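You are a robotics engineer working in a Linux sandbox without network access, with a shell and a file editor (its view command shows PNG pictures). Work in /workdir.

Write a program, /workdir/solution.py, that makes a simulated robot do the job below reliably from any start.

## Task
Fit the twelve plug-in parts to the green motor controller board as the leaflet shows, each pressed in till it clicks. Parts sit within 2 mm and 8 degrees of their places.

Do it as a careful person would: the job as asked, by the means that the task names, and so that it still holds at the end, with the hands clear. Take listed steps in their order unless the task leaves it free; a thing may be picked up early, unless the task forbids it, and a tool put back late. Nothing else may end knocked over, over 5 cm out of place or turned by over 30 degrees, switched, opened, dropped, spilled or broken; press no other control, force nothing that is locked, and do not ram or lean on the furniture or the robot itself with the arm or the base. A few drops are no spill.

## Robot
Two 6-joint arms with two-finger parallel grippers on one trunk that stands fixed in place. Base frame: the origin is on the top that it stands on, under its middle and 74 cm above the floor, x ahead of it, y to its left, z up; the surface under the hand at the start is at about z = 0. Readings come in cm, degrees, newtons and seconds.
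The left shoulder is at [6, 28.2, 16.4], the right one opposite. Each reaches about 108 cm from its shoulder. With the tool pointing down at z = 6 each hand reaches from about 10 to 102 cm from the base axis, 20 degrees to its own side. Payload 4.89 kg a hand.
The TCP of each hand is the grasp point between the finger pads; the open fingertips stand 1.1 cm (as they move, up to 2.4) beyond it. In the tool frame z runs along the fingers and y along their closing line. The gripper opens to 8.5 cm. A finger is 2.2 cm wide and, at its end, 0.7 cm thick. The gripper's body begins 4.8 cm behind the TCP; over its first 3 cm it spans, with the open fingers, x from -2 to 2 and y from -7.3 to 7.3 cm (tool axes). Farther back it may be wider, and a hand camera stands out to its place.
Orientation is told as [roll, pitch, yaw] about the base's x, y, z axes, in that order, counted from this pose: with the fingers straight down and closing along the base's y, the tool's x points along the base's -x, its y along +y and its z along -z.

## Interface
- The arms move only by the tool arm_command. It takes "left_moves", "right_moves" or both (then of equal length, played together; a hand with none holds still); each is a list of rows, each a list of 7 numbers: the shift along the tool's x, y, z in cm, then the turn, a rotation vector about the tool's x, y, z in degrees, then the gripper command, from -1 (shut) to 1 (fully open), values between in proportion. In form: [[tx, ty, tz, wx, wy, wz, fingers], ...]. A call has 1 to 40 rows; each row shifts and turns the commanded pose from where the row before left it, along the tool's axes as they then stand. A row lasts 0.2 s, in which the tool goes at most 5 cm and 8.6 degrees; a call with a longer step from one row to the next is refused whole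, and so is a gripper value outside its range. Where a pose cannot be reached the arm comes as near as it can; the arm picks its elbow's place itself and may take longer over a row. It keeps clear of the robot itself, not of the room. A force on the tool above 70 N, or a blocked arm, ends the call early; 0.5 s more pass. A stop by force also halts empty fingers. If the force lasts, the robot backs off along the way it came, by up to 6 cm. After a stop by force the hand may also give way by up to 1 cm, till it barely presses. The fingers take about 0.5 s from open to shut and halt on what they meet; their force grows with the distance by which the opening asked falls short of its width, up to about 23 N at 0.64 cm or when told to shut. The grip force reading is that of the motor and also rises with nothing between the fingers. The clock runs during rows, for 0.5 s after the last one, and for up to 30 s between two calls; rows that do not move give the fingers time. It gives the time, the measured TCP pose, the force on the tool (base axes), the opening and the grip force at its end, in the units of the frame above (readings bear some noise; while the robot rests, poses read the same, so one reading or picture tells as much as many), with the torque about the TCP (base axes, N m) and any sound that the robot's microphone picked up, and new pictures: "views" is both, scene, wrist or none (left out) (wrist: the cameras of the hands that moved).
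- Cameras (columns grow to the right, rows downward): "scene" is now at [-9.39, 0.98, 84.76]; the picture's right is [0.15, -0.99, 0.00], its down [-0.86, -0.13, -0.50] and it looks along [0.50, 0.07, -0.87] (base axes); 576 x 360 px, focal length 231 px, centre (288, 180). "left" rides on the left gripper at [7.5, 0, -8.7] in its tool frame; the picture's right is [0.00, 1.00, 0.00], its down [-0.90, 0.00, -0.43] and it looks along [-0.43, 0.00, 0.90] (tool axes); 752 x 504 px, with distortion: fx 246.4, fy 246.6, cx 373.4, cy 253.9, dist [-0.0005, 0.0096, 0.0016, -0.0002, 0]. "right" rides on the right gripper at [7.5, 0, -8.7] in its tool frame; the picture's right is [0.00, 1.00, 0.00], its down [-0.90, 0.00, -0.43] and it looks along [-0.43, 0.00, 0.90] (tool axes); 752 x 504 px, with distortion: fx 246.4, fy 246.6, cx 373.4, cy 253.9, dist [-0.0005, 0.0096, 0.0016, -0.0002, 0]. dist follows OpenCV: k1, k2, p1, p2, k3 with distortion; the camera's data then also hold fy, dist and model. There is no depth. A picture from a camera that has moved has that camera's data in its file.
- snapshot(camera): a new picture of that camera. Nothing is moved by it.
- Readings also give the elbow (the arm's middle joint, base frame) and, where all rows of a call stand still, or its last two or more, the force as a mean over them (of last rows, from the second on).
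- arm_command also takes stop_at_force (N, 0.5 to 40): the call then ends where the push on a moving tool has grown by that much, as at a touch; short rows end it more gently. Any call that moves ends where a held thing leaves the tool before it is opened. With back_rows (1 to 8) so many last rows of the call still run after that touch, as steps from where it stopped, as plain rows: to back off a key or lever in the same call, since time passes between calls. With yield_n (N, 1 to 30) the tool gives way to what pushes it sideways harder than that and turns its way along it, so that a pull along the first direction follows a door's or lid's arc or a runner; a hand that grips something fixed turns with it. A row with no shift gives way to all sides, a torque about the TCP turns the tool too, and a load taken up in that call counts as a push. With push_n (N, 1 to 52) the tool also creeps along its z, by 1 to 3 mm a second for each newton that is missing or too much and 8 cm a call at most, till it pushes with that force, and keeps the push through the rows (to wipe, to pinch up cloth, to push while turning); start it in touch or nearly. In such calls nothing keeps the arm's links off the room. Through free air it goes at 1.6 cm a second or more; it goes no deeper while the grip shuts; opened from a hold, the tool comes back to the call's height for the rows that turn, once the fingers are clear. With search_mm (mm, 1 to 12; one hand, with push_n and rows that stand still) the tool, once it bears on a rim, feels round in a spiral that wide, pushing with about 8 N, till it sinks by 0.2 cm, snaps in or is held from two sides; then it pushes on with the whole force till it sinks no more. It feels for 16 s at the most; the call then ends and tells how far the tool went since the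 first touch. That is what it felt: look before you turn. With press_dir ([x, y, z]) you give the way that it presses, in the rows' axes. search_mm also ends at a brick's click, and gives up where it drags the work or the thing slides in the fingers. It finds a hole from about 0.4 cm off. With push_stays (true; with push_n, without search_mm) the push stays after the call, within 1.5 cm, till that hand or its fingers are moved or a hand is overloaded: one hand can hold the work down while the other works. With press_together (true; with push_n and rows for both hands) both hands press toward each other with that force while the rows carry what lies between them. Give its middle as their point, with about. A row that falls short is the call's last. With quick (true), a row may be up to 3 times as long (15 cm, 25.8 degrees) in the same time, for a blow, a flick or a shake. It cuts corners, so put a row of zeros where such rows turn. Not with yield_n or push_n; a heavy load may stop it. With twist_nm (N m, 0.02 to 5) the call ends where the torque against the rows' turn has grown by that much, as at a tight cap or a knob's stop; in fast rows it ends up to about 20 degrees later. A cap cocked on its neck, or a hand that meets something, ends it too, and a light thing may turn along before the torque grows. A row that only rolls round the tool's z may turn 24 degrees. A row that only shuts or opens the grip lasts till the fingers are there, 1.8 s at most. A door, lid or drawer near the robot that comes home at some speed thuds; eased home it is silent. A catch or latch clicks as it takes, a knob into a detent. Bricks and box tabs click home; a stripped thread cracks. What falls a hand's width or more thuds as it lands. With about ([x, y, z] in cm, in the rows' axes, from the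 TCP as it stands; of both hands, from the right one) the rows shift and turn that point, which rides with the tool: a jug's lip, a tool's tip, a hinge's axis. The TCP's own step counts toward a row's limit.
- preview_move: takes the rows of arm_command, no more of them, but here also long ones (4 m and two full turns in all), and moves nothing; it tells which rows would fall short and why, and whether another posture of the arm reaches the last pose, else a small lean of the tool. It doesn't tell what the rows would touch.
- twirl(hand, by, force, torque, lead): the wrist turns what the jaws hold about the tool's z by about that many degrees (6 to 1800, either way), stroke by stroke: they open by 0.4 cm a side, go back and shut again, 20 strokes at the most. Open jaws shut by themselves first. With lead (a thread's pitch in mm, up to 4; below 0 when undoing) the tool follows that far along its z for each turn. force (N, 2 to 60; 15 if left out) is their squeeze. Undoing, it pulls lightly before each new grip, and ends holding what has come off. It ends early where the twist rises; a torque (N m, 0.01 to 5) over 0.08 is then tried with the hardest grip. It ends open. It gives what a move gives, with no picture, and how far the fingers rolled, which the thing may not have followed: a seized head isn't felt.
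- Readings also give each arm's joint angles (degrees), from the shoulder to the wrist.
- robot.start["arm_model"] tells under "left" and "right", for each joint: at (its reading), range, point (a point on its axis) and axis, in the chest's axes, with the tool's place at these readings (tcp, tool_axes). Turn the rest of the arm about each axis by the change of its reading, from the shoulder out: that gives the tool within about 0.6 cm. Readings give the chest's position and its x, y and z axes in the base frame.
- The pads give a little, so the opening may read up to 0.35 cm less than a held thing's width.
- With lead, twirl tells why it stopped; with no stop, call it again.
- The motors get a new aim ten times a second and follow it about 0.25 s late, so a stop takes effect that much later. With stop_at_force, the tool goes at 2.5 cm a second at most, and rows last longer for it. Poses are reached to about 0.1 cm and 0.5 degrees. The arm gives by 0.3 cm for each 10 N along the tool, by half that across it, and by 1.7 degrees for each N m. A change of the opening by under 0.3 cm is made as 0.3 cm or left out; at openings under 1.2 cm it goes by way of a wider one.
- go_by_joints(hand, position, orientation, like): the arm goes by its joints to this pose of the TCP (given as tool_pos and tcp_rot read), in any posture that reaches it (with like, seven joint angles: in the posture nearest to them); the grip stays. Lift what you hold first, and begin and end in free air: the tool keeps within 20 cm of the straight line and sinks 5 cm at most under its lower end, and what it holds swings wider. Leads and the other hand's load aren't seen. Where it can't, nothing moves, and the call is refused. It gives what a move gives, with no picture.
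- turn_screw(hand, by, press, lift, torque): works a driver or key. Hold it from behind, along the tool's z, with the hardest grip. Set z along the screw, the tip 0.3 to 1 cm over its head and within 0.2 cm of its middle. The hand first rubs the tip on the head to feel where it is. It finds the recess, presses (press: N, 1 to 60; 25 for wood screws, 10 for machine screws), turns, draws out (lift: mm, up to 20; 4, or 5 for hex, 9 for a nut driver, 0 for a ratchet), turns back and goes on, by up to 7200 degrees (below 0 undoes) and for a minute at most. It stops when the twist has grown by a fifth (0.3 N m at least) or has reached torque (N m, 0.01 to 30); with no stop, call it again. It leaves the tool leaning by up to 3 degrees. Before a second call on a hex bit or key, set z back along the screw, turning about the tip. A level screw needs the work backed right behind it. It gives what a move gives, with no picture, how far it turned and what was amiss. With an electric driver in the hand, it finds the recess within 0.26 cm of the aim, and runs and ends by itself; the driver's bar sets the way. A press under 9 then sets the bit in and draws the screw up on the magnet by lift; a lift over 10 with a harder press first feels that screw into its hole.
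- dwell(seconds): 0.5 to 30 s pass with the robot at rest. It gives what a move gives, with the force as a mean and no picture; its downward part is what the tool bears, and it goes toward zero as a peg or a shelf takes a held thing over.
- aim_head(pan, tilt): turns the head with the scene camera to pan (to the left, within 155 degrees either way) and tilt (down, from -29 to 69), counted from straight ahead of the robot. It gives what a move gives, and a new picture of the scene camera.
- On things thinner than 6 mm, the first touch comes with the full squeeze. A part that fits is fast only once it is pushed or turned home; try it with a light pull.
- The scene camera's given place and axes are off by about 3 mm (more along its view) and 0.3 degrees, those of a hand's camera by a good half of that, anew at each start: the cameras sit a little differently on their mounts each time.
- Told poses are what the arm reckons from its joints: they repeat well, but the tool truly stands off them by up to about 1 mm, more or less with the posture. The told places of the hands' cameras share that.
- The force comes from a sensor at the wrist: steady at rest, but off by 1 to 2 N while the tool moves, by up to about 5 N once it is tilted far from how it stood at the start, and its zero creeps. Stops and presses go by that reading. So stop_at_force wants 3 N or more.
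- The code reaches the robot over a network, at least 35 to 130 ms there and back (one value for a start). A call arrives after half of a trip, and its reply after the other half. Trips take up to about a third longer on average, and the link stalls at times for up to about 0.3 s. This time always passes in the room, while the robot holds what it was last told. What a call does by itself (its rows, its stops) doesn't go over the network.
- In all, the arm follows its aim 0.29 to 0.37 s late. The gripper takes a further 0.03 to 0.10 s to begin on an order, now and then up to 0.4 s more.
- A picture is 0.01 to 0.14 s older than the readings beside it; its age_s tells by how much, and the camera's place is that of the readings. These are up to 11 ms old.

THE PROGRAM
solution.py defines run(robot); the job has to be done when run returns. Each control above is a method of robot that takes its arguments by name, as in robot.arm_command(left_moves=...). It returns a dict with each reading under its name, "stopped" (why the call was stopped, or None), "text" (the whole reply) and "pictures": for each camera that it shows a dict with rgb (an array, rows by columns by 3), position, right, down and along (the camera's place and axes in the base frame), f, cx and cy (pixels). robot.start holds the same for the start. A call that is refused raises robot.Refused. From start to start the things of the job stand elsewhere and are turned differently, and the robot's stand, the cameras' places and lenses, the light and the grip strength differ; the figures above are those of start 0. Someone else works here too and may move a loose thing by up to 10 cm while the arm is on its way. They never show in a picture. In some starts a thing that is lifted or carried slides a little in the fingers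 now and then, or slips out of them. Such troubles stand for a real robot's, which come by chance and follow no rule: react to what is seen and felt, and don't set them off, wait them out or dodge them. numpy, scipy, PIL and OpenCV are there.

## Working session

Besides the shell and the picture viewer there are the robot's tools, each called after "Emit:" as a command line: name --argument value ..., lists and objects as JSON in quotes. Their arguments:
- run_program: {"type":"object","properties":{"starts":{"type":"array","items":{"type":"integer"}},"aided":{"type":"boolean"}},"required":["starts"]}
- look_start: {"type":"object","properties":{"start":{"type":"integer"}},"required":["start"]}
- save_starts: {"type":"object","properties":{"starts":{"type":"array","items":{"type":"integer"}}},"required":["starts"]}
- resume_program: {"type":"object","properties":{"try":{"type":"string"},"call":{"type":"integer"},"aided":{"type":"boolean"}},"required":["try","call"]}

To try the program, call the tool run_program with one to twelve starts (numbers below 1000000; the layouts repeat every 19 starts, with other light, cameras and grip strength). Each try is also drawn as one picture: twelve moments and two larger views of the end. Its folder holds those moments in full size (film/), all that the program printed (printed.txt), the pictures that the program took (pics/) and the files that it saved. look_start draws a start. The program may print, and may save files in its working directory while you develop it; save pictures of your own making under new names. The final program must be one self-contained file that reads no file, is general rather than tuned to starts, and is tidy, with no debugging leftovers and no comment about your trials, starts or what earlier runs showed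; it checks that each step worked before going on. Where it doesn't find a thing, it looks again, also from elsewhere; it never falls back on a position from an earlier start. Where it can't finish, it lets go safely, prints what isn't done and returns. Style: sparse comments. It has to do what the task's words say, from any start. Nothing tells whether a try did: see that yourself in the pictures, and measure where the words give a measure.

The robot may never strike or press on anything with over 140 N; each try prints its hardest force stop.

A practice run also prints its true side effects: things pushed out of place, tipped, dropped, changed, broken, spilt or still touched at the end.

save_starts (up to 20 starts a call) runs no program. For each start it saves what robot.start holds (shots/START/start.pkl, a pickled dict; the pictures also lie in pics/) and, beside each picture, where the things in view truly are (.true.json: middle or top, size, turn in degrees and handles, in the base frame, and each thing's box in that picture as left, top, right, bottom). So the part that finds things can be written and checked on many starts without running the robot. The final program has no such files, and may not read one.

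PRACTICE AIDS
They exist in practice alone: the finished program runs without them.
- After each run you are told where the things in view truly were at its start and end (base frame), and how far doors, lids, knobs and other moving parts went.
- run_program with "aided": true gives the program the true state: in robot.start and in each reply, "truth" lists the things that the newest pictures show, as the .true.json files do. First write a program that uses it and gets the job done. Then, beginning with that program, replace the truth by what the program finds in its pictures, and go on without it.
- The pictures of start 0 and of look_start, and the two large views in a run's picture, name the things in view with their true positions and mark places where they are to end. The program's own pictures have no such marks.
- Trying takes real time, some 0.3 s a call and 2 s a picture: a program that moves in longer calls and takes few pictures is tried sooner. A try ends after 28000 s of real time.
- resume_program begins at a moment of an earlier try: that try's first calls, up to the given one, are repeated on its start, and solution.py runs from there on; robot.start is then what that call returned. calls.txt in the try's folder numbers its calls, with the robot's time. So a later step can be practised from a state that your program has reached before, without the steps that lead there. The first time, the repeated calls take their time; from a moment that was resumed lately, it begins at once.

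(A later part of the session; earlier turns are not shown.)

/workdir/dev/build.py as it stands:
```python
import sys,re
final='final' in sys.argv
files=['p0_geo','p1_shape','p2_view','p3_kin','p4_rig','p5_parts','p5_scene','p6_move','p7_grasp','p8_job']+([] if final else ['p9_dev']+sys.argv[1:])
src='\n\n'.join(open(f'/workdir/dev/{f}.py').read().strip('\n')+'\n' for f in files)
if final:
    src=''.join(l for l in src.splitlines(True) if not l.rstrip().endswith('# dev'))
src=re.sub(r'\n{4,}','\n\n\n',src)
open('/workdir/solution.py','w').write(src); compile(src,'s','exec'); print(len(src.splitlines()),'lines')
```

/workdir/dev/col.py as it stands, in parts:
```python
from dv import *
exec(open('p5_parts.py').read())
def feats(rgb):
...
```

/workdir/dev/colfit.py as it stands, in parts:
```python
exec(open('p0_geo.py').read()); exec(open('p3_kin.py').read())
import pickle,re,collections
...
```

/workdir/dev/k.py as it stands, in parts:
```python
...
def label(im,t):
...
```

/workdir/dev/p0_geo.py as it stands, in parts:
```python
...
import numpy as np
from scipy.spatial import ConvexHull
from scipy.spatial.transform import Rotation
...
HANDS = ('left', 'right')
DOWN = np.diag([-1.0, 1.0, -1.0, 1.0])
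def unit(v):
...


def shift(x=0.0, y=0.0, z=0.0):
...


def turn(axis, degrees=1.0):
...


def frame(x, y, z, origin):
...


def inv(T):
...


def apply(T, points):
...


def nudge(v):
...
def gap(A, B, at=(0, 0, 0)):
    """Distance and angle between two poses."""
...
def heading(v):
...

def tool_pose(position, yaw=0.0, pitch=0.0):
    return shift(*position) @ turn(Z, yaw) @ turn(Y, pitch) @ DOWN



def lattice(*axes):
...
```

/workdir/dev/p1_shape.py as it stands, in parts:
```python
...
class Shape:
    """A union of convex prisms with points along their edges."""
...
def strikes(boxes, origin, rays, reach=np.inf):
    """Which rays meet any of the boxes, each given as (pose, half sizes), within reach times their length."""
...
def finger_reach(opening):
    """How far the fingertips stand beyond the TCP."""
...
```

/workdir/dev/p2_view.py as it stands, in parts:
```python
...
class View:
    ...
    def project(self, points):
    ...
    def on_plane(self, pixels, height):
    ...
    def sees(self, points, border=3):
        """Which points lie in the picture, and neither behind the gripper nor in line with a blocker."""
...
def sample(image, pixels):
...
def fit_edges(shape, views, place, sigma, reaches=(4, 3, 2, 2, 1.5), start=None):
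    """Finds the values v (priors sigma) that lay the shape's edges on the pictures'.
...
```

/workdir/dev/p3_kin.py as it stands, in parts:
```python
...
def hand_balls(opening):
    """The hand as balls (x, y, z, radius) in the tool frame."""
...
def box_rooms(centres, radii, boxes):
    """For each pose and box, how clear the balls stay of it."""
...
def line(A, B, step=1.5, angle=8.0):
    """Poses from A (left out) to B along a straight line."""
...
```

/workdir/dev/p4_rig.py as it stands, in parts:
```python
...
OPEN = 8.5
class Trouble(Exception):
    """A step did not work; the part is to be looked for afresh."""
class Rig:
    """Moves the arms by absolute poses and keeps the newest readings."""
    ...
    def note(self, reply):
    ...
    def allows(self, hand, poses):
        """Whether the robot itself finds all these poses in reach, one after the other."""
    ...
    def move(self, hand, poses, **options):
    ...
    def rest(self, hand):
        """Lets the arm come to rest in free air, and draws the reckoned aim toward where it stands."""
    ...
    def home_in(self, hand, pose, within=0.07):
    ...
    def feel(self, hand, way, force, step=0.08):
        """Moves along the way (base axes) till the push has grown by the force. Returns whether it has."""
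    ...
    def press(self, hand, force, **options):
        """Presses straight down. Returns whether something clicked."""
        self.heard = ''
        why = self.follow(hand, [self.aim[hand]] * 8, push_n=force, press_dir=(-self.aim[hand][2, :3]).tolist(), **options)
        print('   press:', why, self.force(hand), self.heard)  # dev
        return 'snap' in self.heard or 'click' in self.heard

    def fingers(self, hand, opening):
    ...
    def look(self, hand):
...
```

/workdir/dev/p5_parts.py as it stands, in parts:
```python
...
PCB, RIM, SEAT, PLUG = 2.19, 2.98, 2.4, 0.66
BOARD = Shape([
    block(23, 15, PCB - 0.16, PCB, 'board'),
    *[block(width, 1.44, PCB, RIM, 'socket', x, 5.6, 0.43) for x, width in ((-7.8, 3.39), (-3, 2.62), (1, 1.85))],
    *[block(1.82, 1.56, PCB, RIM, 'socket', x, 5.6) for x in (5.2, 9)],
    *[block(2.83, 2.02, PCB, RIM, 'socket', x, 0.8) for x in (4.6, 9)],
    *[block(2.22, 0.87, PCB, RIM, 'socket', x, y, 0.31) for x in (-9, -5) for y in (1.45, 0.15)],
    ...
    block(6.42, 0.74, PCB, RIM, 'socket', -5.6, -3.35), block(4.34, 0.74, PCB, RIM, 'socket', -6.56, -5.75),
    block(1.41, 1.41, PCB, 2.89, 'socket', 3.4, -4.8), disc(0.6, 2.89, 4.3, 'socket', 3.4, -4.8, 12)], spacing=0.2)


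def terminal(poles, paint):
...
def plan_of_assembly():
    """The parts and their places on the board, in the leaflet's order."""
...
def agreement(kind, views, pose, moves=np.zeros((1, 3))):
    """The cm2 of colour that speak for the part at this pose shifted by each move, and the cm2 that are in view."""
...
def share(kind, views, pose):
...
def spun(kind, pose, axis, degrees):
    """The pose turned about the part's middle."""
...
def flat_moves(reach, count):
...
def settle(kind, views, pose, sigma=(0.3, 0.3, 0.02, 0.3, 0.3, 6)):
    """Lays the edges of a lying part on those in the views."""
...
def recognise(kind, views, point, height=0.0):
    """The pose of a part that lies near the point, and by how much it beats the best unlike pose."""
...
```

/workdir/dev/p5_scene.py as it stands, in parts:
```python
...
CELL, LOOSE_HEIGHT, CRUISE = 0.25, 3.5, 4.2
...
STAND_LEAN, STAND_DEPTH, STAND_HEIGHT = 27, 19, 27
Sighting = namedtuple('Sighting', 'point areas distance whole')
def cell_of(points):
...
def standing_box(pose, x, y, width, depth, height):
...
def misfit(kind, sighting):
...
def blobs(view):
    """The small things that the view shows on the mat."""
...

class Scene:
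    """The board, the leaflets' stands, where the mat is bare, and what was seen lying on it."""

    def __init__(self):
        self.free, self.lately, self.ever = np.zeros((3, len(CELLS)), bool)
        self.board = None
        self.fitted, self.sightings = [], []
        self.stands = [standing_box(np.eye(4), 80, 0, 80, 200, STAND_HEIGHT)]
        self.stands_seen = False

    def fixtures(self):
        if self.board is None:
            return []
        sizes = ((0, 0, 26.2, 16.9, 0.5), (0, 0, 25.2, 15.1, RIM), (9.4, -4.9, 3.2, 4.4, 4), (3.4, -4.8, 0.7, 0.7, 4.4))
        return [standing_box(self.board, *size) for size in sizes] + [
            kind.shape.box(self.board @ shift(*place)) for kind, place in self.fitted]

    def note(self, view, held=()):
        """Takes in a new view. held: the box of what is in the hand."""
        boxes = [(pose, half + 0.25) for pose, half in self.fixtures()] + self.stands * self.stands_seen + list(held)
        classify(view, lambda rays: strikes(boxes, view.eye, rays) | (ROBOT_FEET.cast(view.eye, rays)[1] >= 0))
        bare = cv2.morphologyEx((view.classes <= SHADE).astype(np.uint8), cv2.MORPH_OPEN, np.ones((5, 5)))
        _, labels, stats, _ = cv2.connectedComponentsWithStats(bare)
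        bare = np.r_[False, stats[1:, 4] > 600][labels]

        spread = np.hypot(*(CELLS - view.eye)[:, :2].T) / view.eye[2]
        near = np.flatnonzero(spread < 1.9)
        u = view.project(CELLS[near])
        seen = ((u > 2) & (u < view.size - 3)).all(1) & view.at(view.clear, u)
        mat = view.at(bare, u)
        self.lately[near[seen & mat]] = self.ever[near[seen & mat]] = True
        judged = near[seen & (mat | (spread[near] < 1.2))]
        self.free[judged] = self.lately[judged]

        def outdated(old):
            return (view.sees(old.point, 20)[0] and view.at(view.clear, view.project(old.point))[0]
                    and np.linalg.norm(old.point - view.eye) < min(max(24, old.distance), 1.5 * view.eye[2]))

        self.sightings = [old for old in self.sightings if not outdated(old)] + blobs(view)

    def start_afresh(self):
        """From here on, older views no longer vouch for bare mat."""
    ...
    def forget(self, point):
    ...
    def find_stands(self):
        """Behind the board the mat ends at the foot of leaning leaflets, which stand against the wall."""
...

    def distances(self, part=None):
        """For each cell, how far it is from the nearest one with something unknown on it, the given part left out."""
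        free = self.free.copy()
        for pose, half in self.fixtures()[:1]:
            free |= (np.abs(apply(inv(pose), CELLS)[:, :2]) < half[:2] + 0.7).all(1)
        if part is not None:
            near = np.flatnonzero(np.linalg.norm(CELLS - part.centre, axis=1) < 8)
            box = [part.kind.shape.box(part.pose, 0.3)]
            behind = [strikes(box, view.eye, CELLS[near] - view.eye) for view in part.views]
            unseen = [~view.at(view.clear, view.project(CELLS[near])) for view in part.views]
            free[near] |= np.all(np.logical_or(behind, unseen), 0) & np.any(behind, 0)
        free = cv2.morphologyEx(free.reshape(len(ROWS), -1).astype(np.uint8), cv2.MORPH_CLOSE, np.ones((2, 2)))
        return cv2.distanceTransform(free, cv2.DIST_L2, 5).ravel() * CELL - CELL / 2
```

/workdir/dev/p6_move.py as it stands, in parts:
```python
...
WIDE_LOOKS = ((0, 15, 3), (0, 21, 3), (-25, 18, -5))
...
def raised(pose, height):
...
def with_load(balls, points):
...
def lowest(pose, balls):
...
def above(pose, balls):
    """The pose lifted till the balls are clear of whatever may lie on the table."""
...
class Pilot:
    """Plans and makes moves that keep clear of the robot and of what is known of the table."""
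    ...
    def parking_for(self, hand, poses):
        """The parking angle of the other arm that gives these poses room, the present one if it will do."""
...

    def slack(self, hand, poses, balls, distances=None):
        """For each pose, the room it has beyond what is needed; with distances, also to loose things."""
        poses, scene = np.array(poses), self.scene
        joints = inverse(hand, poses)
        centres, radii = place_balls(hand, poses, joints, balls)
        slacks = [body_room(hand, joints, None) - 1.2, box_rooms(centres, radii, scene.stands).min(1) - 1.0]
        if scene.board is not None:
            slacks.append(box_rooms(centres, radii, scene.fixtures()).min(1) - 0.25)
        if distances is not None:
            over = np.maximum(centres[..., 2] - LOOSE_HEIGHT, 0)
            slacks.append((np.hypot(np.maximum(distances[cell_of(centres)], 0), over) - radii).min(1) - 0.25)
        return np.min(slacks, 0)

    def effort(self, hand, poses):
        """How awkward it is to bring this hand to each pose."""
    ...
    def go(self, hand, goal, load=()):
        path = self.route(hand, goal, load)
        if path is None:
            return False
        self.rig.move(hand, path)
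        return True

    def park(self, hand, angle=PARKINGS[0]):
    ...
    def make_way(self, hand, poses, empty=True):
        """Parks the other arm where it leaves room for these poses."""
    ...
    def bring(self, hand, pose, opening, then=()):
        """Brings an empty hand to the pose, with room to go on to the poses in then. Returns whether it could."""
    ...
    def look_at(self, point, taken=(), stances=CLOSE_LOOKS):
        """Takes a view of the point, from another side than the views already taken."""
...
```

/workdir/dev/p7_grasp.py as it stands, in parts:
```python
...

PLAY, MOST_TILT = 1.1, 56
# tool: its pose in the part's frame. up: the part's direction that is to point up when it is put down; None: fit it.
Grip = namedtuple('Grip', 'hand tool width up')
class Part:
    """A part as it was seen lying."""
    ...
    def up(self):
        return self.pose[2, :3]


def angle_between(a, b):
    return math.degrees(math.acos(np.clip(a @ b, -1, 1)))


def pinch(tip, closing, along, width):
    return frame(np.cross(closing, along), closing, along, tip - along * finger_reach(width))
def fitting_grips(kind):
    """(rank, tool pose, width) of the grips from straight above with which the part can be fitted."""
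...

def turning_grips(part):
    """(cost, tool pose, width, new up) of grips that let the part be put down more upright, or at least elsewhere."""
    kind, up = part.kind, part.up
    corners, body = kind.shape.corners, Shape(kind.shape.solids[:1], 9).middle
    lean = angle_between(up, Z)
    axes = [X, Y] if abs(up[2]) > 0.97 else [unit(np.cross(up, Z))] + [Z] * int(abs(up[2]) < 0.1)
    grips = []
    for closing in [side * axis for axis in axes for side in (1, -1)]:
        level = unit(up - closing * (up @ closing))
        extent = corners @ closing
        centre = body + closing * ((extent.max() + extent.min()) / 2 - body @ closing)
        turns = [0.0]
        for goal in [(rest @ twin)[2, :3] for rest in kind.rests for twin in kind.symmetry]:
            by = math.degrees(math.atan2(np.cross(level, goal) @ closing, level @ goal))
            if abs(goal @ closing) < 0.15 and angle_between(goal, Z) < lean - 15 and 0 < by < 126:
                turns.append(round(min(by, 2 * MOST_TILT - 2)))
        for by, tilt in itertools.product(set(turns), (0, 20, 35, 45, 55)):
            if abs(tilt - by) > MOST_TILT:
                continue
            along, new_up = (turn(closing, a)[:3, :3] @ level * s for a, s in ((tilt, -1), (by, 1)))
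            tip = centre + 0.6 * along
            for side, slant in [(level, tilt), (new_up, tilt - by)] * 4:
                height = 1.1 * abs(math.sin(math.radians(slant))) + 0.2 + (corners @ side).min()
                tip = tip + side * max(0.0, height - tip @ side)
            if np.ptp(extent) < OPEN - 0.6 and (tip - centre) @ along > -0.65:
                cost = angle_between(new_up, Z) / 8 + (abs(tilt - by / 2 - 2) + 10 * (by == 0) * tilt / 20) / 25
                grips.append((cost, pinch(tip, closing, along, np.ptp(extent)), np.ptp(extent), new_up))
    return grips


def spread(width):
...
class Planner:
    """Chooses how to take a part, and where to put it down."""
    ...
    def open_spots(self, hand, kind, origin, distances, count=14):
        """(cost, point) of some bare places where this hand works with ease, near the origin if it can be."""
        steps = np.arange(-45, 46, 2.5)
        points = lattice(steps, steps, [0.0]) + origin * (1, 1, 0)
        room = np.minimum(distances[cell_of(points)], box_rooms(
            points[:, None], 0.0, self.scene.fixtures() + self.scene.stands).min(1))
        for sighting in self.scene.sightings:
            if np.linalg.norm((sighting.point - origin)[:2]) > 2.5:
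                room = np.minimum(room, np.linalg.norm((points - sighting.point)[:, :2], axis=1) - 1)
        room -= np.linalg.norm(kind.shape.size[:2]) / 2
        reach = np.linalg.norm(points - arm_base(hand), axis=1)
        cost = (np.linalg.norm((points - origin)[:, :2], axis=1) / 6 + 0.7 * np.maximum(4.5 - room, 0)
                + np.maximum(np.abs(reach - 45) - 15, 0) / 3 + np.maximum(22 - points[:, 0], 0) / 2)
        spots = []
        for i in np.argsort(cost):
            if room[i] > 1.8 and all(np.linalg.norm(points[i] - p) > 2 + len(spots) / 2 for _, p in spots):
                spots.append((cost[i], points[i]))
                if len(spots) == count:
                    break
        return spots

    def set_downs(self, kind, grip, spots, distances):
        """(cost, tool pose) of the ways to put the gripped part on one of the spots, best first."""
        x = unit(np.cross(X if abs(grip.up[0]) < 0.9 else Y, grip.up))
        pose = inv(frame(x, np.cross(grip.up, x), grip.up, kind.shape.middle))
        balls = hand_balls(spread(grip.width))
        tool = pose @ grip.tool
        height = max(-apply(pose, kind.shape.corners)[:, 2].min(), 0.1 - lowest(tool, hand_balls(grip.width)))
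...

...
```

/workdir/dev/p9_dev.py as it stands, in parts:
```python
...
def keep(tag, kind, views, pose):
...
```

View /workdir/pics/a.png

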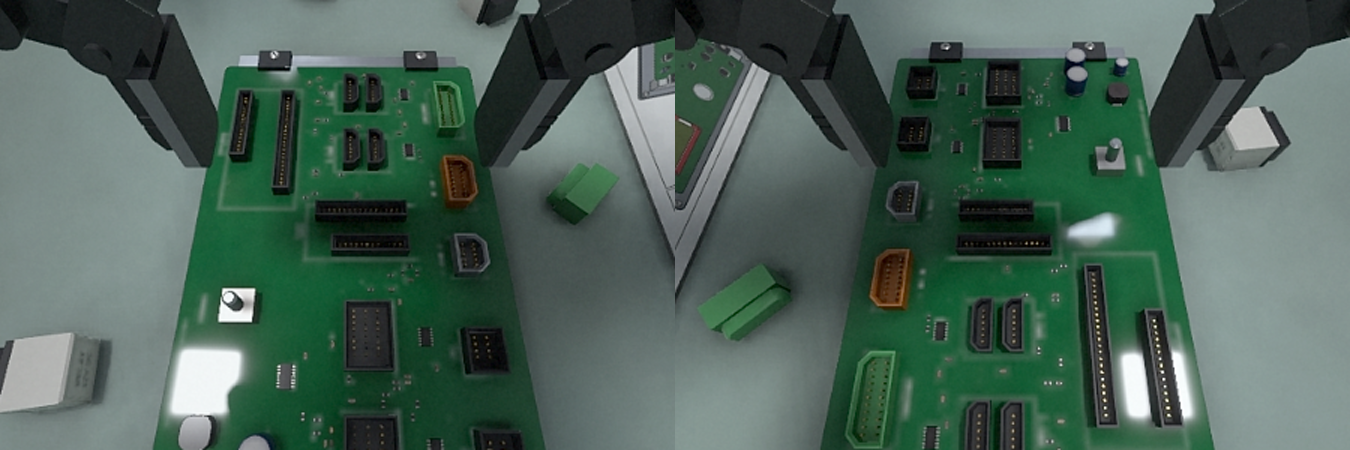

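```bash
cd /workdir/dev; python - <<'E'
def sub(f,a,b):
    s=open(f).read(); assert a in s,(f,a); open(f,'w').write(s.replace(a,b))
# scene
sub('p5_scene.py','''    def fixtures(self):
        if self.board is None:
            return []
        sizes = ((0, 0, 26.2, 16.9, 0.5), (0, 0, 25.2, 15.1, RIM), (9.4, -4.9, 3.2, 4.4, 4), (3.4, -4.8, 0.7, 0.7, 4.4))
        return [standing_box(self.board, *size) for size in sizes] + [
            kind.shape.box(self.board @ shift(*place)) for kind, place in self.fitted]
''','''    def fixtures(self, fine=False):
        """Boxes round the holder, the board and the fitted parts; if fine, with one for each socket."""
        if self.board is None:
            return []
        sizes = [(0, 0, 26.2, 16.9, 0.5), (9.4, -4.9, 3.2, 4.4, 4), (3.4, -4.8, 0.7, 0.7, 4.4)]
        sizes += [(0, 0, 23, 15, PCB + 0.1), (-11.8, 0, 1.7, 13, RIM), (11.8, 0, 1.7, 13, RIM)] if fine else [
            (0, 0, 25.2, 15.1, RIM)]
        return ([standing_box(self.board, *size) for size in sizes]
                + [socket.box(self.board) for socket in SOCKETS if fine]
                + [kind.shape.box(self.board @ shift(*place)) for kind, place in self.fitted])

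    def room_at(self, points):
        """How far each point is from the fixtures and the stands."""
        return box_rooms(np.reshape(points, (-1, 1, 3)), 0.0, self.fixtures() + self.stands).min(1)
''')
sub('p5_scene.py',"boxes = [(pose, half + 0.25) for pose, half in self.fixtures()] + self.stands * self.stands_seen + list(held)",
"boxes = [(pose, half + 0.4) for pose, half in self.fixtures() + self.stands * self.stands_seen] + list(held)")
sub('p5_parts.py',"spacing=0.2)\n","spacing=0.2)\nSOCKETS = [Shape([solid]) for solid in BOARD.solids[1:]]\n")
sub('p5_scene.py','''class Scene:''','''def changes(before, view):
    """Where the view differs from an earlier one that was taken from the same place."""
    pixels = lattice(*map(np.arange, view.size[::-1]))[:, ::-1]
    source = before.project(view.on_plane(pixels, RIM)).reshape(*view.size[::-1], 2)
    old, new = (np.log(cv2.GaussianBlur(rgb, (0, 0), 1.0) + 12) for rgb in (sample(before.rgb, source), view.rgb))
    new -= np.median(new - old, (0, 1))

    def tones(image):
        return np.dstack([image[..., 0] - image[..., 1], image[..., 2] - image[..., 1], 0.45 * image.mean(2)])

    old, new, near = tones(old), tones(new), np.ones((3, 3))
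    beyond = np.maximum(np.maximum(new - cv2.dilate(old, near), cv2.erode(old, near) - new), 0)
    mask = cv2.morphologyEx((np.linalg.norm(beyond, axis=2) > 0.15).astype(np.uint8), cv2.MORPH_OPEN, near)
    mask = cv2.morphologyEx(mask, cv2.MORPH_CLOSE, np.ones((7, 7)))
    for contour in cv2.findContours(mask, cv2.RETR_EXTERNAL, cv2.CHAIN_APPROX_SIMPLE)[0]:
        cv2.fillPoly(mask, [contour], 1)
    return cv2.dilate(mask, near) > 0


class Scene:''')
s=open('p5_scene.py').read()
s+='''
    def strays(self, pairs):
        """Points that fill the largest new thing on or by the board, from (earlier view, view) pairs; or None."""
        axes = np.arange(-16, 16, 0.2), np.arange(-11, 11, 0.2), np.arange(0.4, 8, 0.2)
        points, boxes = apply(self.board, lattice(*axes)), self.fixtures(fine=True)
        changed = [view.at(changes(before, view), view.project(points)) for before, view in pairs]
        index = np.flatnonzero(np.sum(changed, 0) >= 2)
        index = index[box_rooms(points[index, None], 0.0, boxes).min(1) > 0]
        seen = np.array([view.sees(points[index]) & ~strikes(boxes, view.eye, points[index] - view.eye, 1.0)
                         for _, view in pairs])
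        changed = np.array(changed)[:, index]
        solid = np.zeros(len(points), bool)
        solid[index] = ((seen & changed).sum(0) >= 2) & ~(seen & ~changed).any(0)
        labels = ndimage.label(solid.reshape([len(axis) for axis in axes]))[0].ravel()
        sizes = np.bincount(labels, minlength=2)[1:]
        print('  strays', np.sort(sizes)[::-1][:4])  # dev
        return points[labels == sizes.argmax() + 1] if sizes.max() > 120 else None
'''
open('p5_scene.py','w').write(s)
sub('p0_geo.py',"from scipy.spatial import ConvexHull","from scipy import ndimage\nfrom scipy.spatial import ConvexHull")
sub('p5_scene.py','''            box = [part.kind.shape.box(part.pose, 0.3)]
''','''            box = [part.box(0.3)]
''')
# pilot
sub('p6_move.py','''    def slack(self, hand, poses, balls, distances=None):''','''    def slack(self, hand, poses, balls, distances=None, fine=False):''')
sub('p6_move.py',"slacks.append(box_rooms(centres, radii, scene.fixtures()).min(1) - 0.25)","slacks.append(box_rooms(centres, radii, scene.fixtures(fine)).min(1) - (0.15 if fine else 0.25))")
sub('p6_move.py','''        self.rig.move(hand, path)
        return True
''','''        if len(load):
            path = [pose for a, b in zip([self.rig.aim[hand]] + path, path) for pose in line(a, b, 1.8)]
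        self.rig.move(hand, path)
        return True
''')
# planner
s=open('p7_grasp.py').read()
s=s.replace("Shape(kind.shape.solids[:1], 9).middle","Shape(kind.shape.solids[:1]).middle")
s=s.replace('''        return self.pose[2, :3]

''','''        return self.pose[2, :3]

    def box(self, pad):
        return self.kind.shape.box(self.pose, pad)

''')
s=s.replace('''def turning_grips(part):
    """(cost, tool pose, width, new up) of grips that let the part be put down more upright, or at least elsewhere."""
    kind, up = part.kind, part.up
''','''def turning_grips(kind, up):
    """(cost, tool pose, width, new up) of grips that let the part be put down more upright, or at least elsewhere."""
''')
s=s.replace('''        room = np.minimum(distances[cell_of(points)], box_rooms(
            points[:, None], 0.0, self.scene.fixtures() + self.scene.stands).min(1))
''','''        room = np.minimum(distances[cell_of(points)], self.scene.room_at(points))
''')
i=s.index('    def set_downs'); 
s=s[:i]+'''    def set_downs(self, kind, grip, spots, distances, seat=None):
        """The tool poses with which to put the gripped part on one of the spots, best first.

        With a seat, only those after which the part can be taken as it is needed next.
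        """
        x = unit(np.cross(X if abs(grip.up[0]) < 0.9 else Y, grip.up))
        pose = inv(frame(x, np.cross(grip.up, x), grip.up, kind.shape.middle))
        tool, bottom = pose @ grip.tool, apply(pose, kind.shape.corners)[:, 2].min()
        height = max(-bottom, 0.1 - lowest(tool, hand_balls(grip.width)))
        if not spots or height + bottom > 0.5:
            return []
        poses = np.array([shift(*point + height * Z) @ turn(Z, yaw) @ tool
                          for _, point in spots for yaw in range(0, 360, 30)])
        slack = self.pilot.slack(grip.hand, poses, hand_balls(spread(grip.width)), distances)
        if seat is not None:
            slack = np.minimum(slack, self.room_to_go_on(kind, poses @ inv(grip.tool), distances, seat) - 0.3)
        cost = np.repeat([c for c, _ in spots], 12) + self.pilot.effort(grip.hand, poses) + np.maximum(1.5 - slack, 0)
        return [poses[i] for i in np.argsort(cost) if slack[i] > 0]

    def room_to_go_on(self, kind, poses, distances, seat):
        """For each of some like poses of a part, the room that the best useful grip has."""
        up = poses[0][2, :3]
        if up[2] > 0.97:
            grips = [Grip(hand, tool, width, None) for hand in HANDS for _, tool, width in fitting_grips(kind)]
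            grips = [grip for grip in grips if self.fits_with(kind, grip, seat)]
        else:
            useful = sorted((g for g in turning_grips(kind, up) if g[3][2] > up[2] + 0.1), key=lambda g: g[0])
            grips = [Grip(hand, *g[1:]) for hand in HANDS for g in useful[:4]]
        return np.max([self.pilot.slack(g.hand, poses @ g.tool, hand_balls(spread(g.width)), distances)
                       for g in grips] or [np.ones(len(poses))], 0)

    def fits_with(self, kind, grip, seat):
        """Whether the hand, gripping so, has room at the part's seat."""
        poses = [shift(z=lift) @ seat @ grip.tool for lift in (0, 2.5)]
        balls = hand_balls(grip.width + RELEASE)
        return (self.pilot.slack(grip.hand, poses, balls, fine=True).min() > -0.1
                and self.pilot.parking_for(grip.hand, poses)[1] > 1.2)

    def grips(self, part, seat):
        """The grips that have room, best first."""
        kind, pilot, distances = part.kind, self.pilot, self.scene.distances(part)
        shapes = turning_grips(kind, part.up)
        if part.up[2] > 0.97:
            shapes = [(20 + c, *rest) for c, *rest in shapes] + [
                (2 * rank + extra, tool, width, up) for rank, tool, width in fitting_grips(kind)
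                for extra, up in ((0, None), (15, Z))]
        options = []
        for hand, (cost, tool, width, up) in itertools.product(HANDS, shapes):
            pose, balls = part.pose @ tool, hand_balls(spread(width))
            slack = pilot.slack(hand, [pose, above(pose, balls)], balls, distances).min()
            if slack > 0:
                cost += pilot.effort(hand, [pose])[0] + 2 * max(0.0, 0.8 - slack)
                options.append((cost, Grip(hand, tool, width, up)))
        spots = {hand: self.open_spots(hand, kind, part.centre, distances) for hand in HANDS}
        for _, grip in sorted(options, key=lambda option: option[0]):
            if pilot.parking_for(grip.hand, [part.pose @ grip.tool])[1] > 1.2 and (
                    self.fits_with(kind, grip, seat) if grip.up is None
                    else self.set_downs(kind, grip, spots[grip.hand], distances, seat)):
                yield grip

    def snatches(self, points, distances):
        """(hand, tool pose, opening) of grips from above on a thing known only by points that fill it, best first."""
        low, top = np.percentile(points[:, 2], (2, 97))
        options = []
        for yaw, height in itertools.product(range(0, 360, 15), np.arange(max(low, 0.3), top - 0.3, 0.25)):
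            R = tool_pose((0, 0, height), yaw)
            local = apply(inv(R), points[(points[:, 2] > height - 0.1) & (points[:, 2] < height + 1.0)])
            near, far = np.percentile(local[:, :2], (1, 99), 0) if len(local) > 15 else (np.zeros(2), np.full(2, 99))
            (x, y), width = (near + far) / 2, (far - near)[1] + 0.2
            for play in (0.6, 1.3) * int(width < OPEN - 1.3):
                offsets = np.linspace(-1, 1, 5) * min(0.3 + (far - near)[0] / 3, 1.6)
                poses = np.array([R @ shift(x + offset, y, -finger_reach(width - 0.3)) for offset in offsets])
                balls = np.vstack([hand_balls(width + play), hand_balls(width)[:12], hand_balls(width)[:12] * (1, -1, 1, 1)])
                cost = 0.6 * width + 3 * max(1.4 - (top - height), 0) + 0.5 * height + np.abs(offsets) - 1.5 * play
                options += [(c, hand, pose, width + play, balls) for hand in HANDS
                            for c, pose in zip(cost + 0.3 * self.pilot.effort(hand, poses), poses)]
        for _, hand, pose, opening, balls in sorted(options, key=lambda option: option[0]):
            if self.pilot.slack(hand, [pose, above(pose, balls)], balls, distances, fine=True).min() > 0:
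                yield hand, pose, opening
'''
s=s.replace("PLAY, MOST_TILT = 1.1, 56","PLAY, RELEASE, MOST_TILT = 1.1, 0.7, 56")
open('p7_grasp.py','w').write(s)
E
cat > p8_job.py <<'E'
# ---------------------------------------------------------------- the job

PRESS, HARD_PRESS = 34.0, 45.0
BOARD_LOOKS = ((-5, 11, 1), (-5, 14, 1), (-20, 14, -3))


class Job:
    def __init__(self, robot):
        self.rig, self.scene = Rig(robot), Scene()
        self.pilot = Pilot(self.rig, self.scene)
        self.planner = Planner(self.pilot)
        self.plan = plan_of_assembly()
        self.kinds = list(dict.fromkeys(kind for kind, _, _ in self.plan))
        self.grip = None
        self.last_seen = None
        self.records = []

    # ---- getting to know the table

    def survey(self):
        rig, scene, pilot = self.rig, self.scene, self.pilot
        for hand in HANDS:
            rig.move(hand, [raised(rig.aim[hand], STAND_HEIGHT + 6)])
            pilot.park(hand)
        views = []
        for stances in (((30, 40, 0, -12), (28, 14, 0, -8), (26, 14, -140, 0), (32, 28, 170, 0)),
                        ((38, 4, -30, 0), (38, 25, 40, 0), (20, 20, 20, -15))):
            for hand, (x, y, yaw, pitch) in itertools.product(HANDS, stances):
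                side = -SIDE[hand]
                if pilot.bring(hand, tool_pose((x, side * y, STAND_HEIGHT + 5), side * yaw, pitch), OPEN):
                    views.append(pilot.look(hand))
            error, board = min(map(board_outline, views), key=lambda found: found[0], default=(99, None))
            if error < 3:
                break
        else:
            raise Trouble('the board was not found')
        scene.board = board
        scene.find_stands()
        self.measure_board()
        scene.sightings = []
        for view in views:
            scene.note(view)
        self.records = self.view_board()

    def measure_board(self):
        """Finds the board's pose, and how each hand's camera sits on its mount, from close views."""
        rig, scene = self.rig, self.scene
        shots = []
        for hand in HANDS[::-1]:
            for height, yaw, back in ((15, 0, 0), (10, 90, 0), (10, -90, 0), (10, 0, 2), (13, 150, 3)):
                pose = tool_pose(scene.board[:3, 3] + (-back, 0, height), yaw)
                if self.pilot.slack(hand, [pose], hand_balls(OPEN))[0] > 1.5 and self.pilot.bring(hand, pose, OPEN):
                    shots.append((hand, self.pilot.look(hand)))
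        if not shots:
            raise Trouble('the board cannot be looked at')
        views = [view for _, view in shots]

        def attempt(rough):
            def board(v):
                return rough @ nudge([*v[:3], 0, 0, v[3]])

            def place(v, i):
                mount = v[4:16].reshape(2, 6)[HANDS.index(shots[i][0])]
                return inv(views[i].camera @ nudge(mount) @ shift(*v[16 + 3 * i:19 + 3 * i])) @ board(v)

            sigma = [0.5, 0.5, 0.03, 2] + [0.2, 0.2, 0.2, 0.25, 0.25, 0.25] * 2 + [0.03] * 3 * len(views)
            v, support = fit_edges(BOARD, views, place, sigma, (8, 8, 6, 4, 3, 2, 2, 1.5))
            return support, board(v), v[4:16].reshape(2, 6)

        support, scene.board, mounts = max((attempt(scene.board @ turn(Z, a)) for a in (0, 180)), key=lambda a: a[0])
        print('board', len(shots), round(support, 2), scene.board[:3, 3].round(2), round(heading(scene.board[:3, 0]), 2), mounts.round(2).tolist())  # dev
        if support < 0.25:
            raise Trouble('the board was not made out')
        rig.mount = {hand: nudge(mount) for hand, mount in zip(HANDS, mounts)}

    def view_board(self):
        """(hand, view) of the whole board from three sides."""
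        shots = []
        for _ in range(3):
            view = self.pilot.look_at(self.scene.board[:3, 3] + RIM * Z, [view for _, view in shots], BOARD_LOOKS)
            shots.append((self.pilot.hand, view))
        return shots

    # ---- finding a part

    def likeliest(self, kind, tried, limit):
        def cost(sighting):
            aside = np.linalg.norm(sighting.point - self.scene.board[:3, 3])
            rival = min(misfit(k, sighting) for k in self.kinds)
            return (misfit(kind, sighting) / math.sqrt(kind.areas.sum()) + 0.5 * (misfit(kind, sighting) - rival)
                    + max(0.0, aside - 50) / 15 + (self.scene.room_at(sighting.point)[0] < 0.7) * 0.3)

        fresh = [s for s in self.scene.sightings if all(np.linalg.norm(s.point - point) > 2 for point in tried)]
        best = min(fresh, key=cost, default=None)
        return best if best is not None and cost(best) < limit else None

    def glance(self, point):
        self.scene.start_afresh()
        try:
            self.pilot.look_at(np.r_[point[:2], 1.0], stances=WIDE_LOOKS)
        except Trouble:
            pass

    def locate(self, kind):
        """Examines the likely things in turn; where none is the part, looks about, farther and farther."""
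        tried = []
        vantages = lattice([8, 22, 36, 50], self.scene.board[1, 3] + np.arange(-40, 41, 20), [1.0])
        start = self.last_seen
        for count in range(len(vantages) + 2):
            if count == 1:
                start = self.last_seen
                self.glance(start)
            elif count > 1:
                self.glance(sorted(vantages, key=lambda point: np.linalg.norm(point - start))[count - 2])
            if count == 4:
                self.clear_board(kind)
            while sighting := self.likeliest(kind, tried, min(0.6 + 0.05 * count, 1.2)):
                tried.append(sighting.point)
                if len(tried) == 1:
                    self.last_seen = sighting.point
                part = self.examine(kind, sighting.point)
                if part:
                    self.last_seen = part.centre
                    return part
        raise Trouble(f'no {kind.name} was found')

    def examine(self, kind, point):
        """Looks at a thing from several sides till its pose is plain. None if it is not of this kind, or gone."""
        views, part = [], None
        self.scene.start_afresh()
        for _ in range(5):
            try:
                view = self.pilot.look_at(point, views)
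            except Trouble:
                return part
            near = [s for s in blobs(view) if np.linalg.norm(s.point - point) < 2.2]
            if near and not views:
                point = min(near, key=lambda s: misfit(kind, s)).point
            views.append(view)
            pose, margin = recognise(kind, views, point)
            print('  look', self.pilot.hand, point.round(1), 'up', pose[2, :3].round(1), 'margin', round(margin, 1), [round(share(kind, [v], pose), 2) for v in views])  # dev
            keep('look', kind, views, pose)  # dev
            part = Part(kind, pose, views)
            if share(kind, views, pose) < 0.4 or self.scene.room_at(part.centre)[0] < 0.2:
                return None
            if len(views) == 1 and not kind.areas[2:].any():
                rivals = [k for k in self.kinds if k is not kind and not k.areas[2:].any()]
                if any(agreement(k, views, recognise(k, views, point)[0])[0] > agreement(kind, views, pose)[0] + 0.4
                       for k in rivals):
                    return None
            point = part.centre
            if len(views) > 1 and margin > 0.3 * math.sqrt(kind.areas.sum()):
                break
        return part

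    # ---- holding a part

    def pick(self, part, seat):
        """Takes the part with the best grip that can be reached, and lifts it. Returns whether there was one."""
        rig, pilot, kind = self.rig, self.pilot, part.kind
        for grip in itertools.islice(self.planner.grips(part, seat), 12):
            hand, opening, pose = grip.hand, spread(grip.width), part.pose @ grip.tool
            hover = above(pose, hand_balls(opening))
            onward = [pose] + ([seat @ grip.tool] if grip.up is None else [])
            if pilot.parking_for(hand, onward)[1] < 1.2:
                onward = [pose]
            if pilot.bring(hand, hover, opening, onward) and rig.allows(hand, line(hover, pose)):
                break
        else:
            return False
        view = pilot.look(hand)
        settled, support = settle(kind, [view], part.pose)
        print('  pick', hand, 'tilt', round(angle_between(pose[:3, 2], -Z)), 'w', round(grip.width, 2), 'to', grip.up if grip.up is None else grip.up.round(1), 'share', round(share(kind, [view], part.pose), 2), 'support', round(support, 2), 'gap', np.round(gap(settled, part.pose, kind.shape.middle), 2))  # dev
        keep('pick', kind, [view], settled)  # dev
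        if gap(settled, part.pose, kind.shape.middle)[0] > 0.35 or share(kind, [view], settled) + support < 0.3:
            raise Trouble(f'the {kind.name} has moved')
        part.views.append(view)
        part.pose = settle(kind, part.views, part.pose)[0]
        self.reach_down(hand, part.pose @ grip.tool)
        tool = grip.tool.copy()
        miss = (inv(part.pose @ tool) @ rig.tool(hand))[:3, 3]
        self.grip = grip._replace(tool=tool @ shift(miss[0], 0, miss[2]))
        rig.fingers(hand, 0)
        self.check_hold(kind)
        self.scene.forget(part.centre)
        self.lift(kind)
        self.sight_held(kind)
        return True

    def reach_down(self, hand, pose):
        rig = self.rig
        rig.move(hand, [raised(pose, rig.aim[hand][2, 3])])
        if rig.feel(hand, (0, 0, pose[2, 3] - rig.aim[hand][2, 3]), 6, 0.4):
            raise Trouble('the fingers met something on the way down')
        rig.rest(hand)

    def lift(self, kind):
        hand = self.grip.hand
        self.rig.move(hand, line(self.rig.aim[hand], above(self.rig.aim[hand], self.laden(kind)), 1.0))

    def check_hold(self, kind):
        if not -0.4 < self.rig.opening(self.grip.hand) - self.grip.width < 0.25:
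            print('  width', self.rig.opening(self.grip.hand), round(self.grip.width, 2))  # dev
            raise Trouble(f'the {kind.name} is not in the fingers as it should be')

    def load(self, kind):
        return apply(inv(self.grip.tool), kind.shape.corners)

    def laden(self, kind):
        return with_load(hand_balls(self.grip.width), self.load(kind))

    def sight_held(self, kind):
        """Looks how the part sits in the fingers. Returns the view."""
        hand = self.grip.hand
        view = self.pilot.look(hand, [kind.shape.box(self.rig.aim[hand] @ inv(self.grip.tool), 0.8)])
        self.check_hold(kind)
        pose = pose_in_hand(kind, view, view.tool @ inv(self.grip.tool))
        keep('held', kind, [view], pose)  # dev
        self.grip = self.grip._replace(tool=inv(pose) @ view.tool)
        return view

    def put_down(self, kind, distances, seat=None, blind=False):
        """Sets the held part on a bare spot, turned as the grip intends or else as it hangs.

        blind: how it sits in the fingers is a guess.
        """
        rig, pilot, hand = self.rig, self.pilot, self.grip.hand
        spots = self.planner.open_spots(hand, kind, rig.aim[hand][:3, 3], distances)
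        hanging = -self.grip.tool[:3, 2]
        rests = sorted(((rest @ twin)[2, :3] for rest in kind.rests for twin in kind.symmetry), key=lambda up: -up @ hanging)
        ups = [hanging] if blind else [self.grip.up] * (self.grip.up is not None) + rests[:2] + [hanging]
        taken = []
        for up, onward in itertools.product(ups, (seat, None)):
            for pose in self.planner.set_downs(kind, self.grip._replace(up=up), spots, distances, onward)[:30]:
                hover = shift(z=1.5 * blind) @ above(pose, self.laden(kind))
                if not (all(gap(pose, other_pose)[0] > 5 for other_pose in taken)
                        and pilot.make_way(hand, [hover, pose], empty=False)
                        and pilot.go(hand, hover, self.load(kind)) and rig.allows(hand, line(hover, pose))):
                    continue
                if not blind:
                    self.sight_held(kind)
                    pose = level(kind, rig.aim[hand] @ inv(self.grip.tool), up) @ self.grip.tool
                    rig.move(hand, [raised(pose, hover[2, 3])])
                floor = pose[2, 3] - (lowest(pose, hand_balls(self.grip.width)) if blind else 0.25)
                if rig.feel(hand, (0, 0, pose[2, 3] + 0.5 - rig.aim[hand][2, 3]), 4, 0.15 if blind else 0.4):
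                    if not blind and len(taken) < 2:
                        taken.append(pose)
                        self.lift(kind)
                        continue
                else:
                    rig.feel(hand, (0, 0, floor - rig.aim[hand][2, 3]), 3.5)
                self.last_seen = apply(rig.tool(hand) @ inv(self.grip.tool), kind.shape.middle)
                print('  put', self.last_seen.round(2), 'tilt', round(angle_between(pose[:3, 2], -Z)), 'dz', (rig.tool(hand)[2, 3] - pose[2, 3]).round(2))  # dev
                self.let_go(PLAY + blind)
                self.scene.sightings.append(Sighting(self.last_seen, kind.areas, 0.0, True))
                return
        raise Trouble(f'found no place to put the {kind.name} down')

    def let_go(self, play=PLAY):
        hand, self.grip = self.pilot.hand, None
        self.rig.fingers(hand, self.rig.opening(hand) + play)
        self.rig.move(hand, [shift(z=0.3) @ above(self.rig.aim[hand], hand_balls(self.rig.asked[hand]))])

    # ---- mishaps

    def recover(self, kind):
        """After a step that failed, gets the hand empty and clear, and the part back on the mat."""
        rig, hand = self.rig, self.pilot.hand
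        if self.grip is None:
            rig.move(hand, [above(rig.aim[hand], hand_balls(rig.opening(hand)))])
        elif rig.opening(hand) > 0.3 and lowest(rig.aim[hand], hand_balls(self.grip.width)) > 1.5:
            self.lift(kind)
            self.put_down(kind, self.scene.distances(), blind=True)
        else:
            self.last_seen = rig.aim[hand][:3, 3] * (1, 1, 0) + Z
            self.let_go()
            if box_rooms(self.last_seen[None, None], 0.0, self.scene.fixtures()).min() < 6:
                self.clear_board(kind)
            self.glance(self.last_seen)

    def clear_board(self, kind):
        """If a part lies loose on the board or against it, moves it to the open mat."""
        pairs = [(before, self.pilot.look(hand)) for hand, before in self.records
                 if self.pilot.bring(hand, before.tool, OPEN)]
        keep('pairs', kind, [view for pair in pairs for view in pair], (self.scene.board, [(k.name, p) for k, p in self.scene.fitted]))  # dev
        points = self.scene.strays(pairs) if len(pairs) > 1 else None
        if points is not None:
            self.snatch(kind, points)

    def snatch(self, kind, points):
        """Moves a part whose pose is not known, or that no proper grip can reach, to the open mat."""
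        rig, pilot, centre = self.rig, self.pilot, points.mean(0)
        distances = self.scene.distances(around=points)
        for hand, pose, opening in itertools.islice(self.planner.snatches(points, distances), 60):
            hover = raised(above(pose, hand_balls(opening)), pose[2, 3] + 3)
            if (all(gap(pose, old)[0] > 0.5 or gap(pose, old)[1] > 25 for old in self.missed)
                    and pilot.bring(hand, hover, opening, [pose]) and rig.allows(hand, line(hover, pose))):
                break
        else:
            self.missed = []
            raise Trouble(f'no way to take the {kind.name}')
        print('  snatch', hand, pose[:3, 3].round(1), round(opening, 1), 'of', centre.round(1), np.ptp(points, axis=0).round(1))  # dev
        self.missed.append(pose)
        self.reach_down(hand, pose)
        rig.fingers(hand, 0)
        guess = shift(*centre) @ rig.aim[hand] @ inv(shift(*rig.aim[hand][:3, 3])) @ DOWN
        guess = shift(*centre) @ turn(Z, heading(rig.aim[hand][:3, 0])) @ shift(*-kind.shape.middle)
        self.grip = Grip(hand, inv(guess) @ rig.aim[hand], rig.opening(hand), None)
        if rig.opening(hand) < 0.3 or rig.feel(hand, (0, 0, 1.5), 7, 0.15):
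            self.let_go(opening - rig.opening(hand))
            raise Trouble(f'the {kind.name} did not come away')
        rig.move(hand, [shift(z=2) @ above(rig.aim[hand], self.laden(kind))])
        self.put_down(kind, distances, blind=True)
        self.missed = []

    # ---- fitting a part

    def seat_seen(self, view, place, kind):
        """The part's seat as this view shows it, from the edges of the board round about."""
        solids = BOARD.solids + [(outline + at[:2], low + at[2], high + at[2], paint)
                                 for k, at in self.scene.fitted for outline, low, high, paint in k.shape.solids]
        nearby = Shape([s for s in solids if s[3] == 'board' or np.linalg.norm(s[0].mean(0) - place[:2]) < 9], 0.15)
        view = copy.copy(view)
        view.blockers = [kind.shape.box(view.tool @ inv(self.grip.tool), 0.12)]
        seat = self.scene.board @ shift(*place)
        v, support = fit_edges(nearby, [view], lambda v, i: inv(view.camera) @ seat @ nudge(v) @ shift(*-place),
                               [0.1, 0.1, 0.05, 0.1, 0.1, 0.3])
        print('  seat', v.round(2), round(support, 2))  # dev
        return seat @ nudge(v) if support > 0.15 else seat

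    def insert(self, kind, place):
        """Lines the held part up with its socket and presses it in till it clicks."""
        rig, pilot, hand = self.rig, self.pilot, self.grip.hand
        seat = self.scene.board @ shift(*place)
        entry = (4.4 if kind.seat > RIM else RIM) - kind.seat
        hover = shift(z=max(entry + 0.8, CRUISE + 0.1 - kind.seat)) @ seat @ self.grip.tool
        if not (pilot.make_way(hand, [hover, seat @ self.grip.tool], empty=False)
                and pilot.go(hand, hover, self.load(kind))):
            raise Trouble(f'no way to bring the {kind.name} to its socket')

        def offset():
            return (inv(seat) @ rig.tool(hand) @ inv(self.grip.tool))[:3, 3]

        for twist in (0, 1.5, -1.5):
            for _ in range(2):
                seat = self.seat_seen(self.sight_held(kind), place, kind)
                if angle_between(self.grip.tool[:3, 2], -Z) > 12 or not self.planner.fits_with(kind, self.grip, seat):
                    raise Trouble(f'the {kind.name} has slid too far in the fingers')
                rig.home_in(hand, shift(z=entry + 0.4) @ seat @ turn(Z, twist) @ self.grip.tool)
            print('  ready', offset().round(2))  # dev
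            rig.heard = ''
            rig.feel(hand, (0, 0, -entry - 0.6), 4)
            print('  in', offset().round(2), rig.heard)  # dev
            clicked = rig.clicked() or rig.press(hand, PRESS, search_mm=3)
            print('  pressed', offset().round(2))  # dev
            for force in (PRESS, HARD_PRESS):
                if not clicked and offset()[2] < entry - 0.25:
                    clicked = rig.press(hand, force)
                    print('  pressed', offset().round(2))  # dev
            if clicked or rig.feel(hand, (0, 0, entry + 0.8 - offset()[2]), 9, 0.1) and offset()[2] < 0.4:
                self.let_go(RELEASE)
                return
            print('!no click', kind.name)  # dev
        raise Trouble(f'the {kind.name} did not go in')

    def is_seated(self, kind, place, views):
        seat = self.scene.board @ shift(*place)
        pose, support = settle(kind, views, seat, (0.15, 0.15, 0.15, 2, 2, 2))
        distance, angle = gap(pose, seat, kind.shape.middle)
        print('  seated', apply(inv(seat) @ pose, kind.shape.middle).round(2) - kind.shape.middle.round(2), round(angle, 1), 'support', round(support, 2), 'share', round(share(kind, views, pose), 2))  # dev
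        keep('seated', kind, views, pose)  # dev
        return distance < 0.4 and angle < 8 and share(kind, views, pose) > 0.1

    def assemble(self, kind, place):
        """Finds a part, stands it up and fits it. Returns whether it is in."""
        seat = self.scene.board @ shift(*place)
        self.last_seen, self.missed = self.scene.board[:3, 3] + Z, []
        upset, misses = False, 0
        for _ in range(30):
            try:
                if upset:
                    self.recover(kind)
                upset = False
                part = self.locate(kind)
                distances = self.scene.distances(part)
                if not self.pick(part, seat):
                    self.snatch(kind, apply(part.pose, kind.shape.points))
                elif self.grip.up is not None:
                    self.put_down(kind, distances, seat)
                else:
                    self.insert(kind, place)
                    shots = self.view_board()
                    if self.is_seated(kind, place, [view for _, view in shots]):
                        self.scene.fitted.append((kind, place))
                        self.records = shots
                        return True
                    print('!not seated', kind.name)  # dev
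                    self.clear_board(kind)
            except Trouble as trouble:
                print('!' + str(trouble))  # dev
                upset = True
                misses += 'was found' in str(trouble)
                if misses == 2:
                    break
        return False


def run(robot):
    job = Job(robot)
    job.survey()
    left = []
    for kind, x, y in job.plan:
        print(kind.name, job.rig.state['time_s'])  # dev
        if not job.assemble(kind, np.array([x, y, kind.seat])):
            left.append(kind.name)
    job.pilot.park(job.pilot.hand)
    print('Not done: ' + ', '.join(left) if left else 'All twelve parts are fitted.')
E
python - <<'E'
def sub(f,a,b):
    s=open(f).read(); assert a in s,(f,a); open(f,'w').write(s.replace(a,b))
sub('p8_job.py',"        guess = shift(*centre) @ rig.aim[hand] @ inv(shift(*rig.aim[hand][:3, 3])) @ DOWN\n","")
sub('p4_rig.py',"        return 'snap' in self.heard or 'click' in self.heard\n","        return self.clicked()\n\n    def clicked(self):\n        return 'snap' in self.heard or 'click' in self.heard\n")
sub('p5_scene.py','''    def distances(self, part=None):
        """For each cell, how far it is from the nearest one with something unknown on it, the given part left out."""
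        free = self.free.copy()
''','''    def distances(self, part=None, around=None):
        """For each cell, how far it is from the nearest one with something unknown on it.

        The given part is left out, and so is the thing that fills the points in around.
        """
        free = self.free.copy()
        if around is not None:
            free[cell_of(around[:, None] + flat_moves(0.75, 7))] = True
''')
s=open('p5_parts.py').read()
s+='''

def pose_in_hand(kind, view, expected):
    """The pose of a held part, which may have slid or swung between the fingers."""
    pivot = view.tool.copy()
    pivot[:3, 3] = apply(expected, kind.shape.middle)

    def moved(v):
        return pivot @ nudge(v) @ inv(pivot) @ expected

    def refine(start, sigma):
        v, support = fit_edges(kind.shape, [view], lambda v, i: inv(view.camera) @ moved(start + v), sigma)
        return support + 0.5 * share(kind, [view], moved(start + v)), start + v

    score, v = refine(np.zeros(6), [0.12, 0.08, 0.06, 0.7, 2, 0.7])
    first = score, v  # dev
    steps = np.arange(-0.9, 0.91, 0.1)
    starts = []
    for swing_by in range(-30, 31, 6):
        total, shown = agreement(kind, [view], moved([0, v[1], 0, 0, swing_by, 0]), steps[:, None] * pivot[:3, 0])
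        starts.append((total.max(), np.array([steps[total.argmax()], v[1], 0, 0, swing_by, 0])))
    starts = [start for _, start in sorted(starts, key=lambda s: -s[0])[:4]]
    rival, w = max((refine(start, [0.15, 0.05, 0.15, 0.7, 4, 0.7]) for start in starts), key=lambda found: found[0])
    print('  held', v.round(2), round(score, 2), '|', w.round(2), round(rival, 2))  # dev
    if rival > score + 0.06: print('!slid', kind.name, w.round(2))  # dev
    return moved(w if rival > score + 0.06 else v)


def level(kind, pose, up):
    """The pose tipped till the part's direction up points up, and lowered to the table."""
    now = pose[:3, :3] @ up
    pose = spun(kind, pose, unit(np.cross(now, Z)), angle_between(now, Z))
    return shift(z=-apply(pose, kind.shape.corners)[:, 2].min()) @ pose
'''
open('p5_parts.py','w').write(s)
sub('p7_grasp.py','''def angle_between(a, b):
    return math.degrees(math.acos(np.clip(a @ b, -1, 1)))


''','')
sub('p0_geo.py','''def tool_pose(''','''def angle_between(a, b):
    return math.degrees(math.acos(np.clip(a @ b, -1, 1)))


def tool_pose(''')
sub('p8_job.py','''                    rig.move(hand, [raised(pose, hover[2, 3])])
''','''                    pose = shift(z=max(0.0, 0.1 - lowest(pose, hand_balls(self.grip.width)))) @ pose
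                    rig.move(hand, [raised(pose, hover[2, 3])])
''')
E
python build.py
```

```text
1808 lines
```

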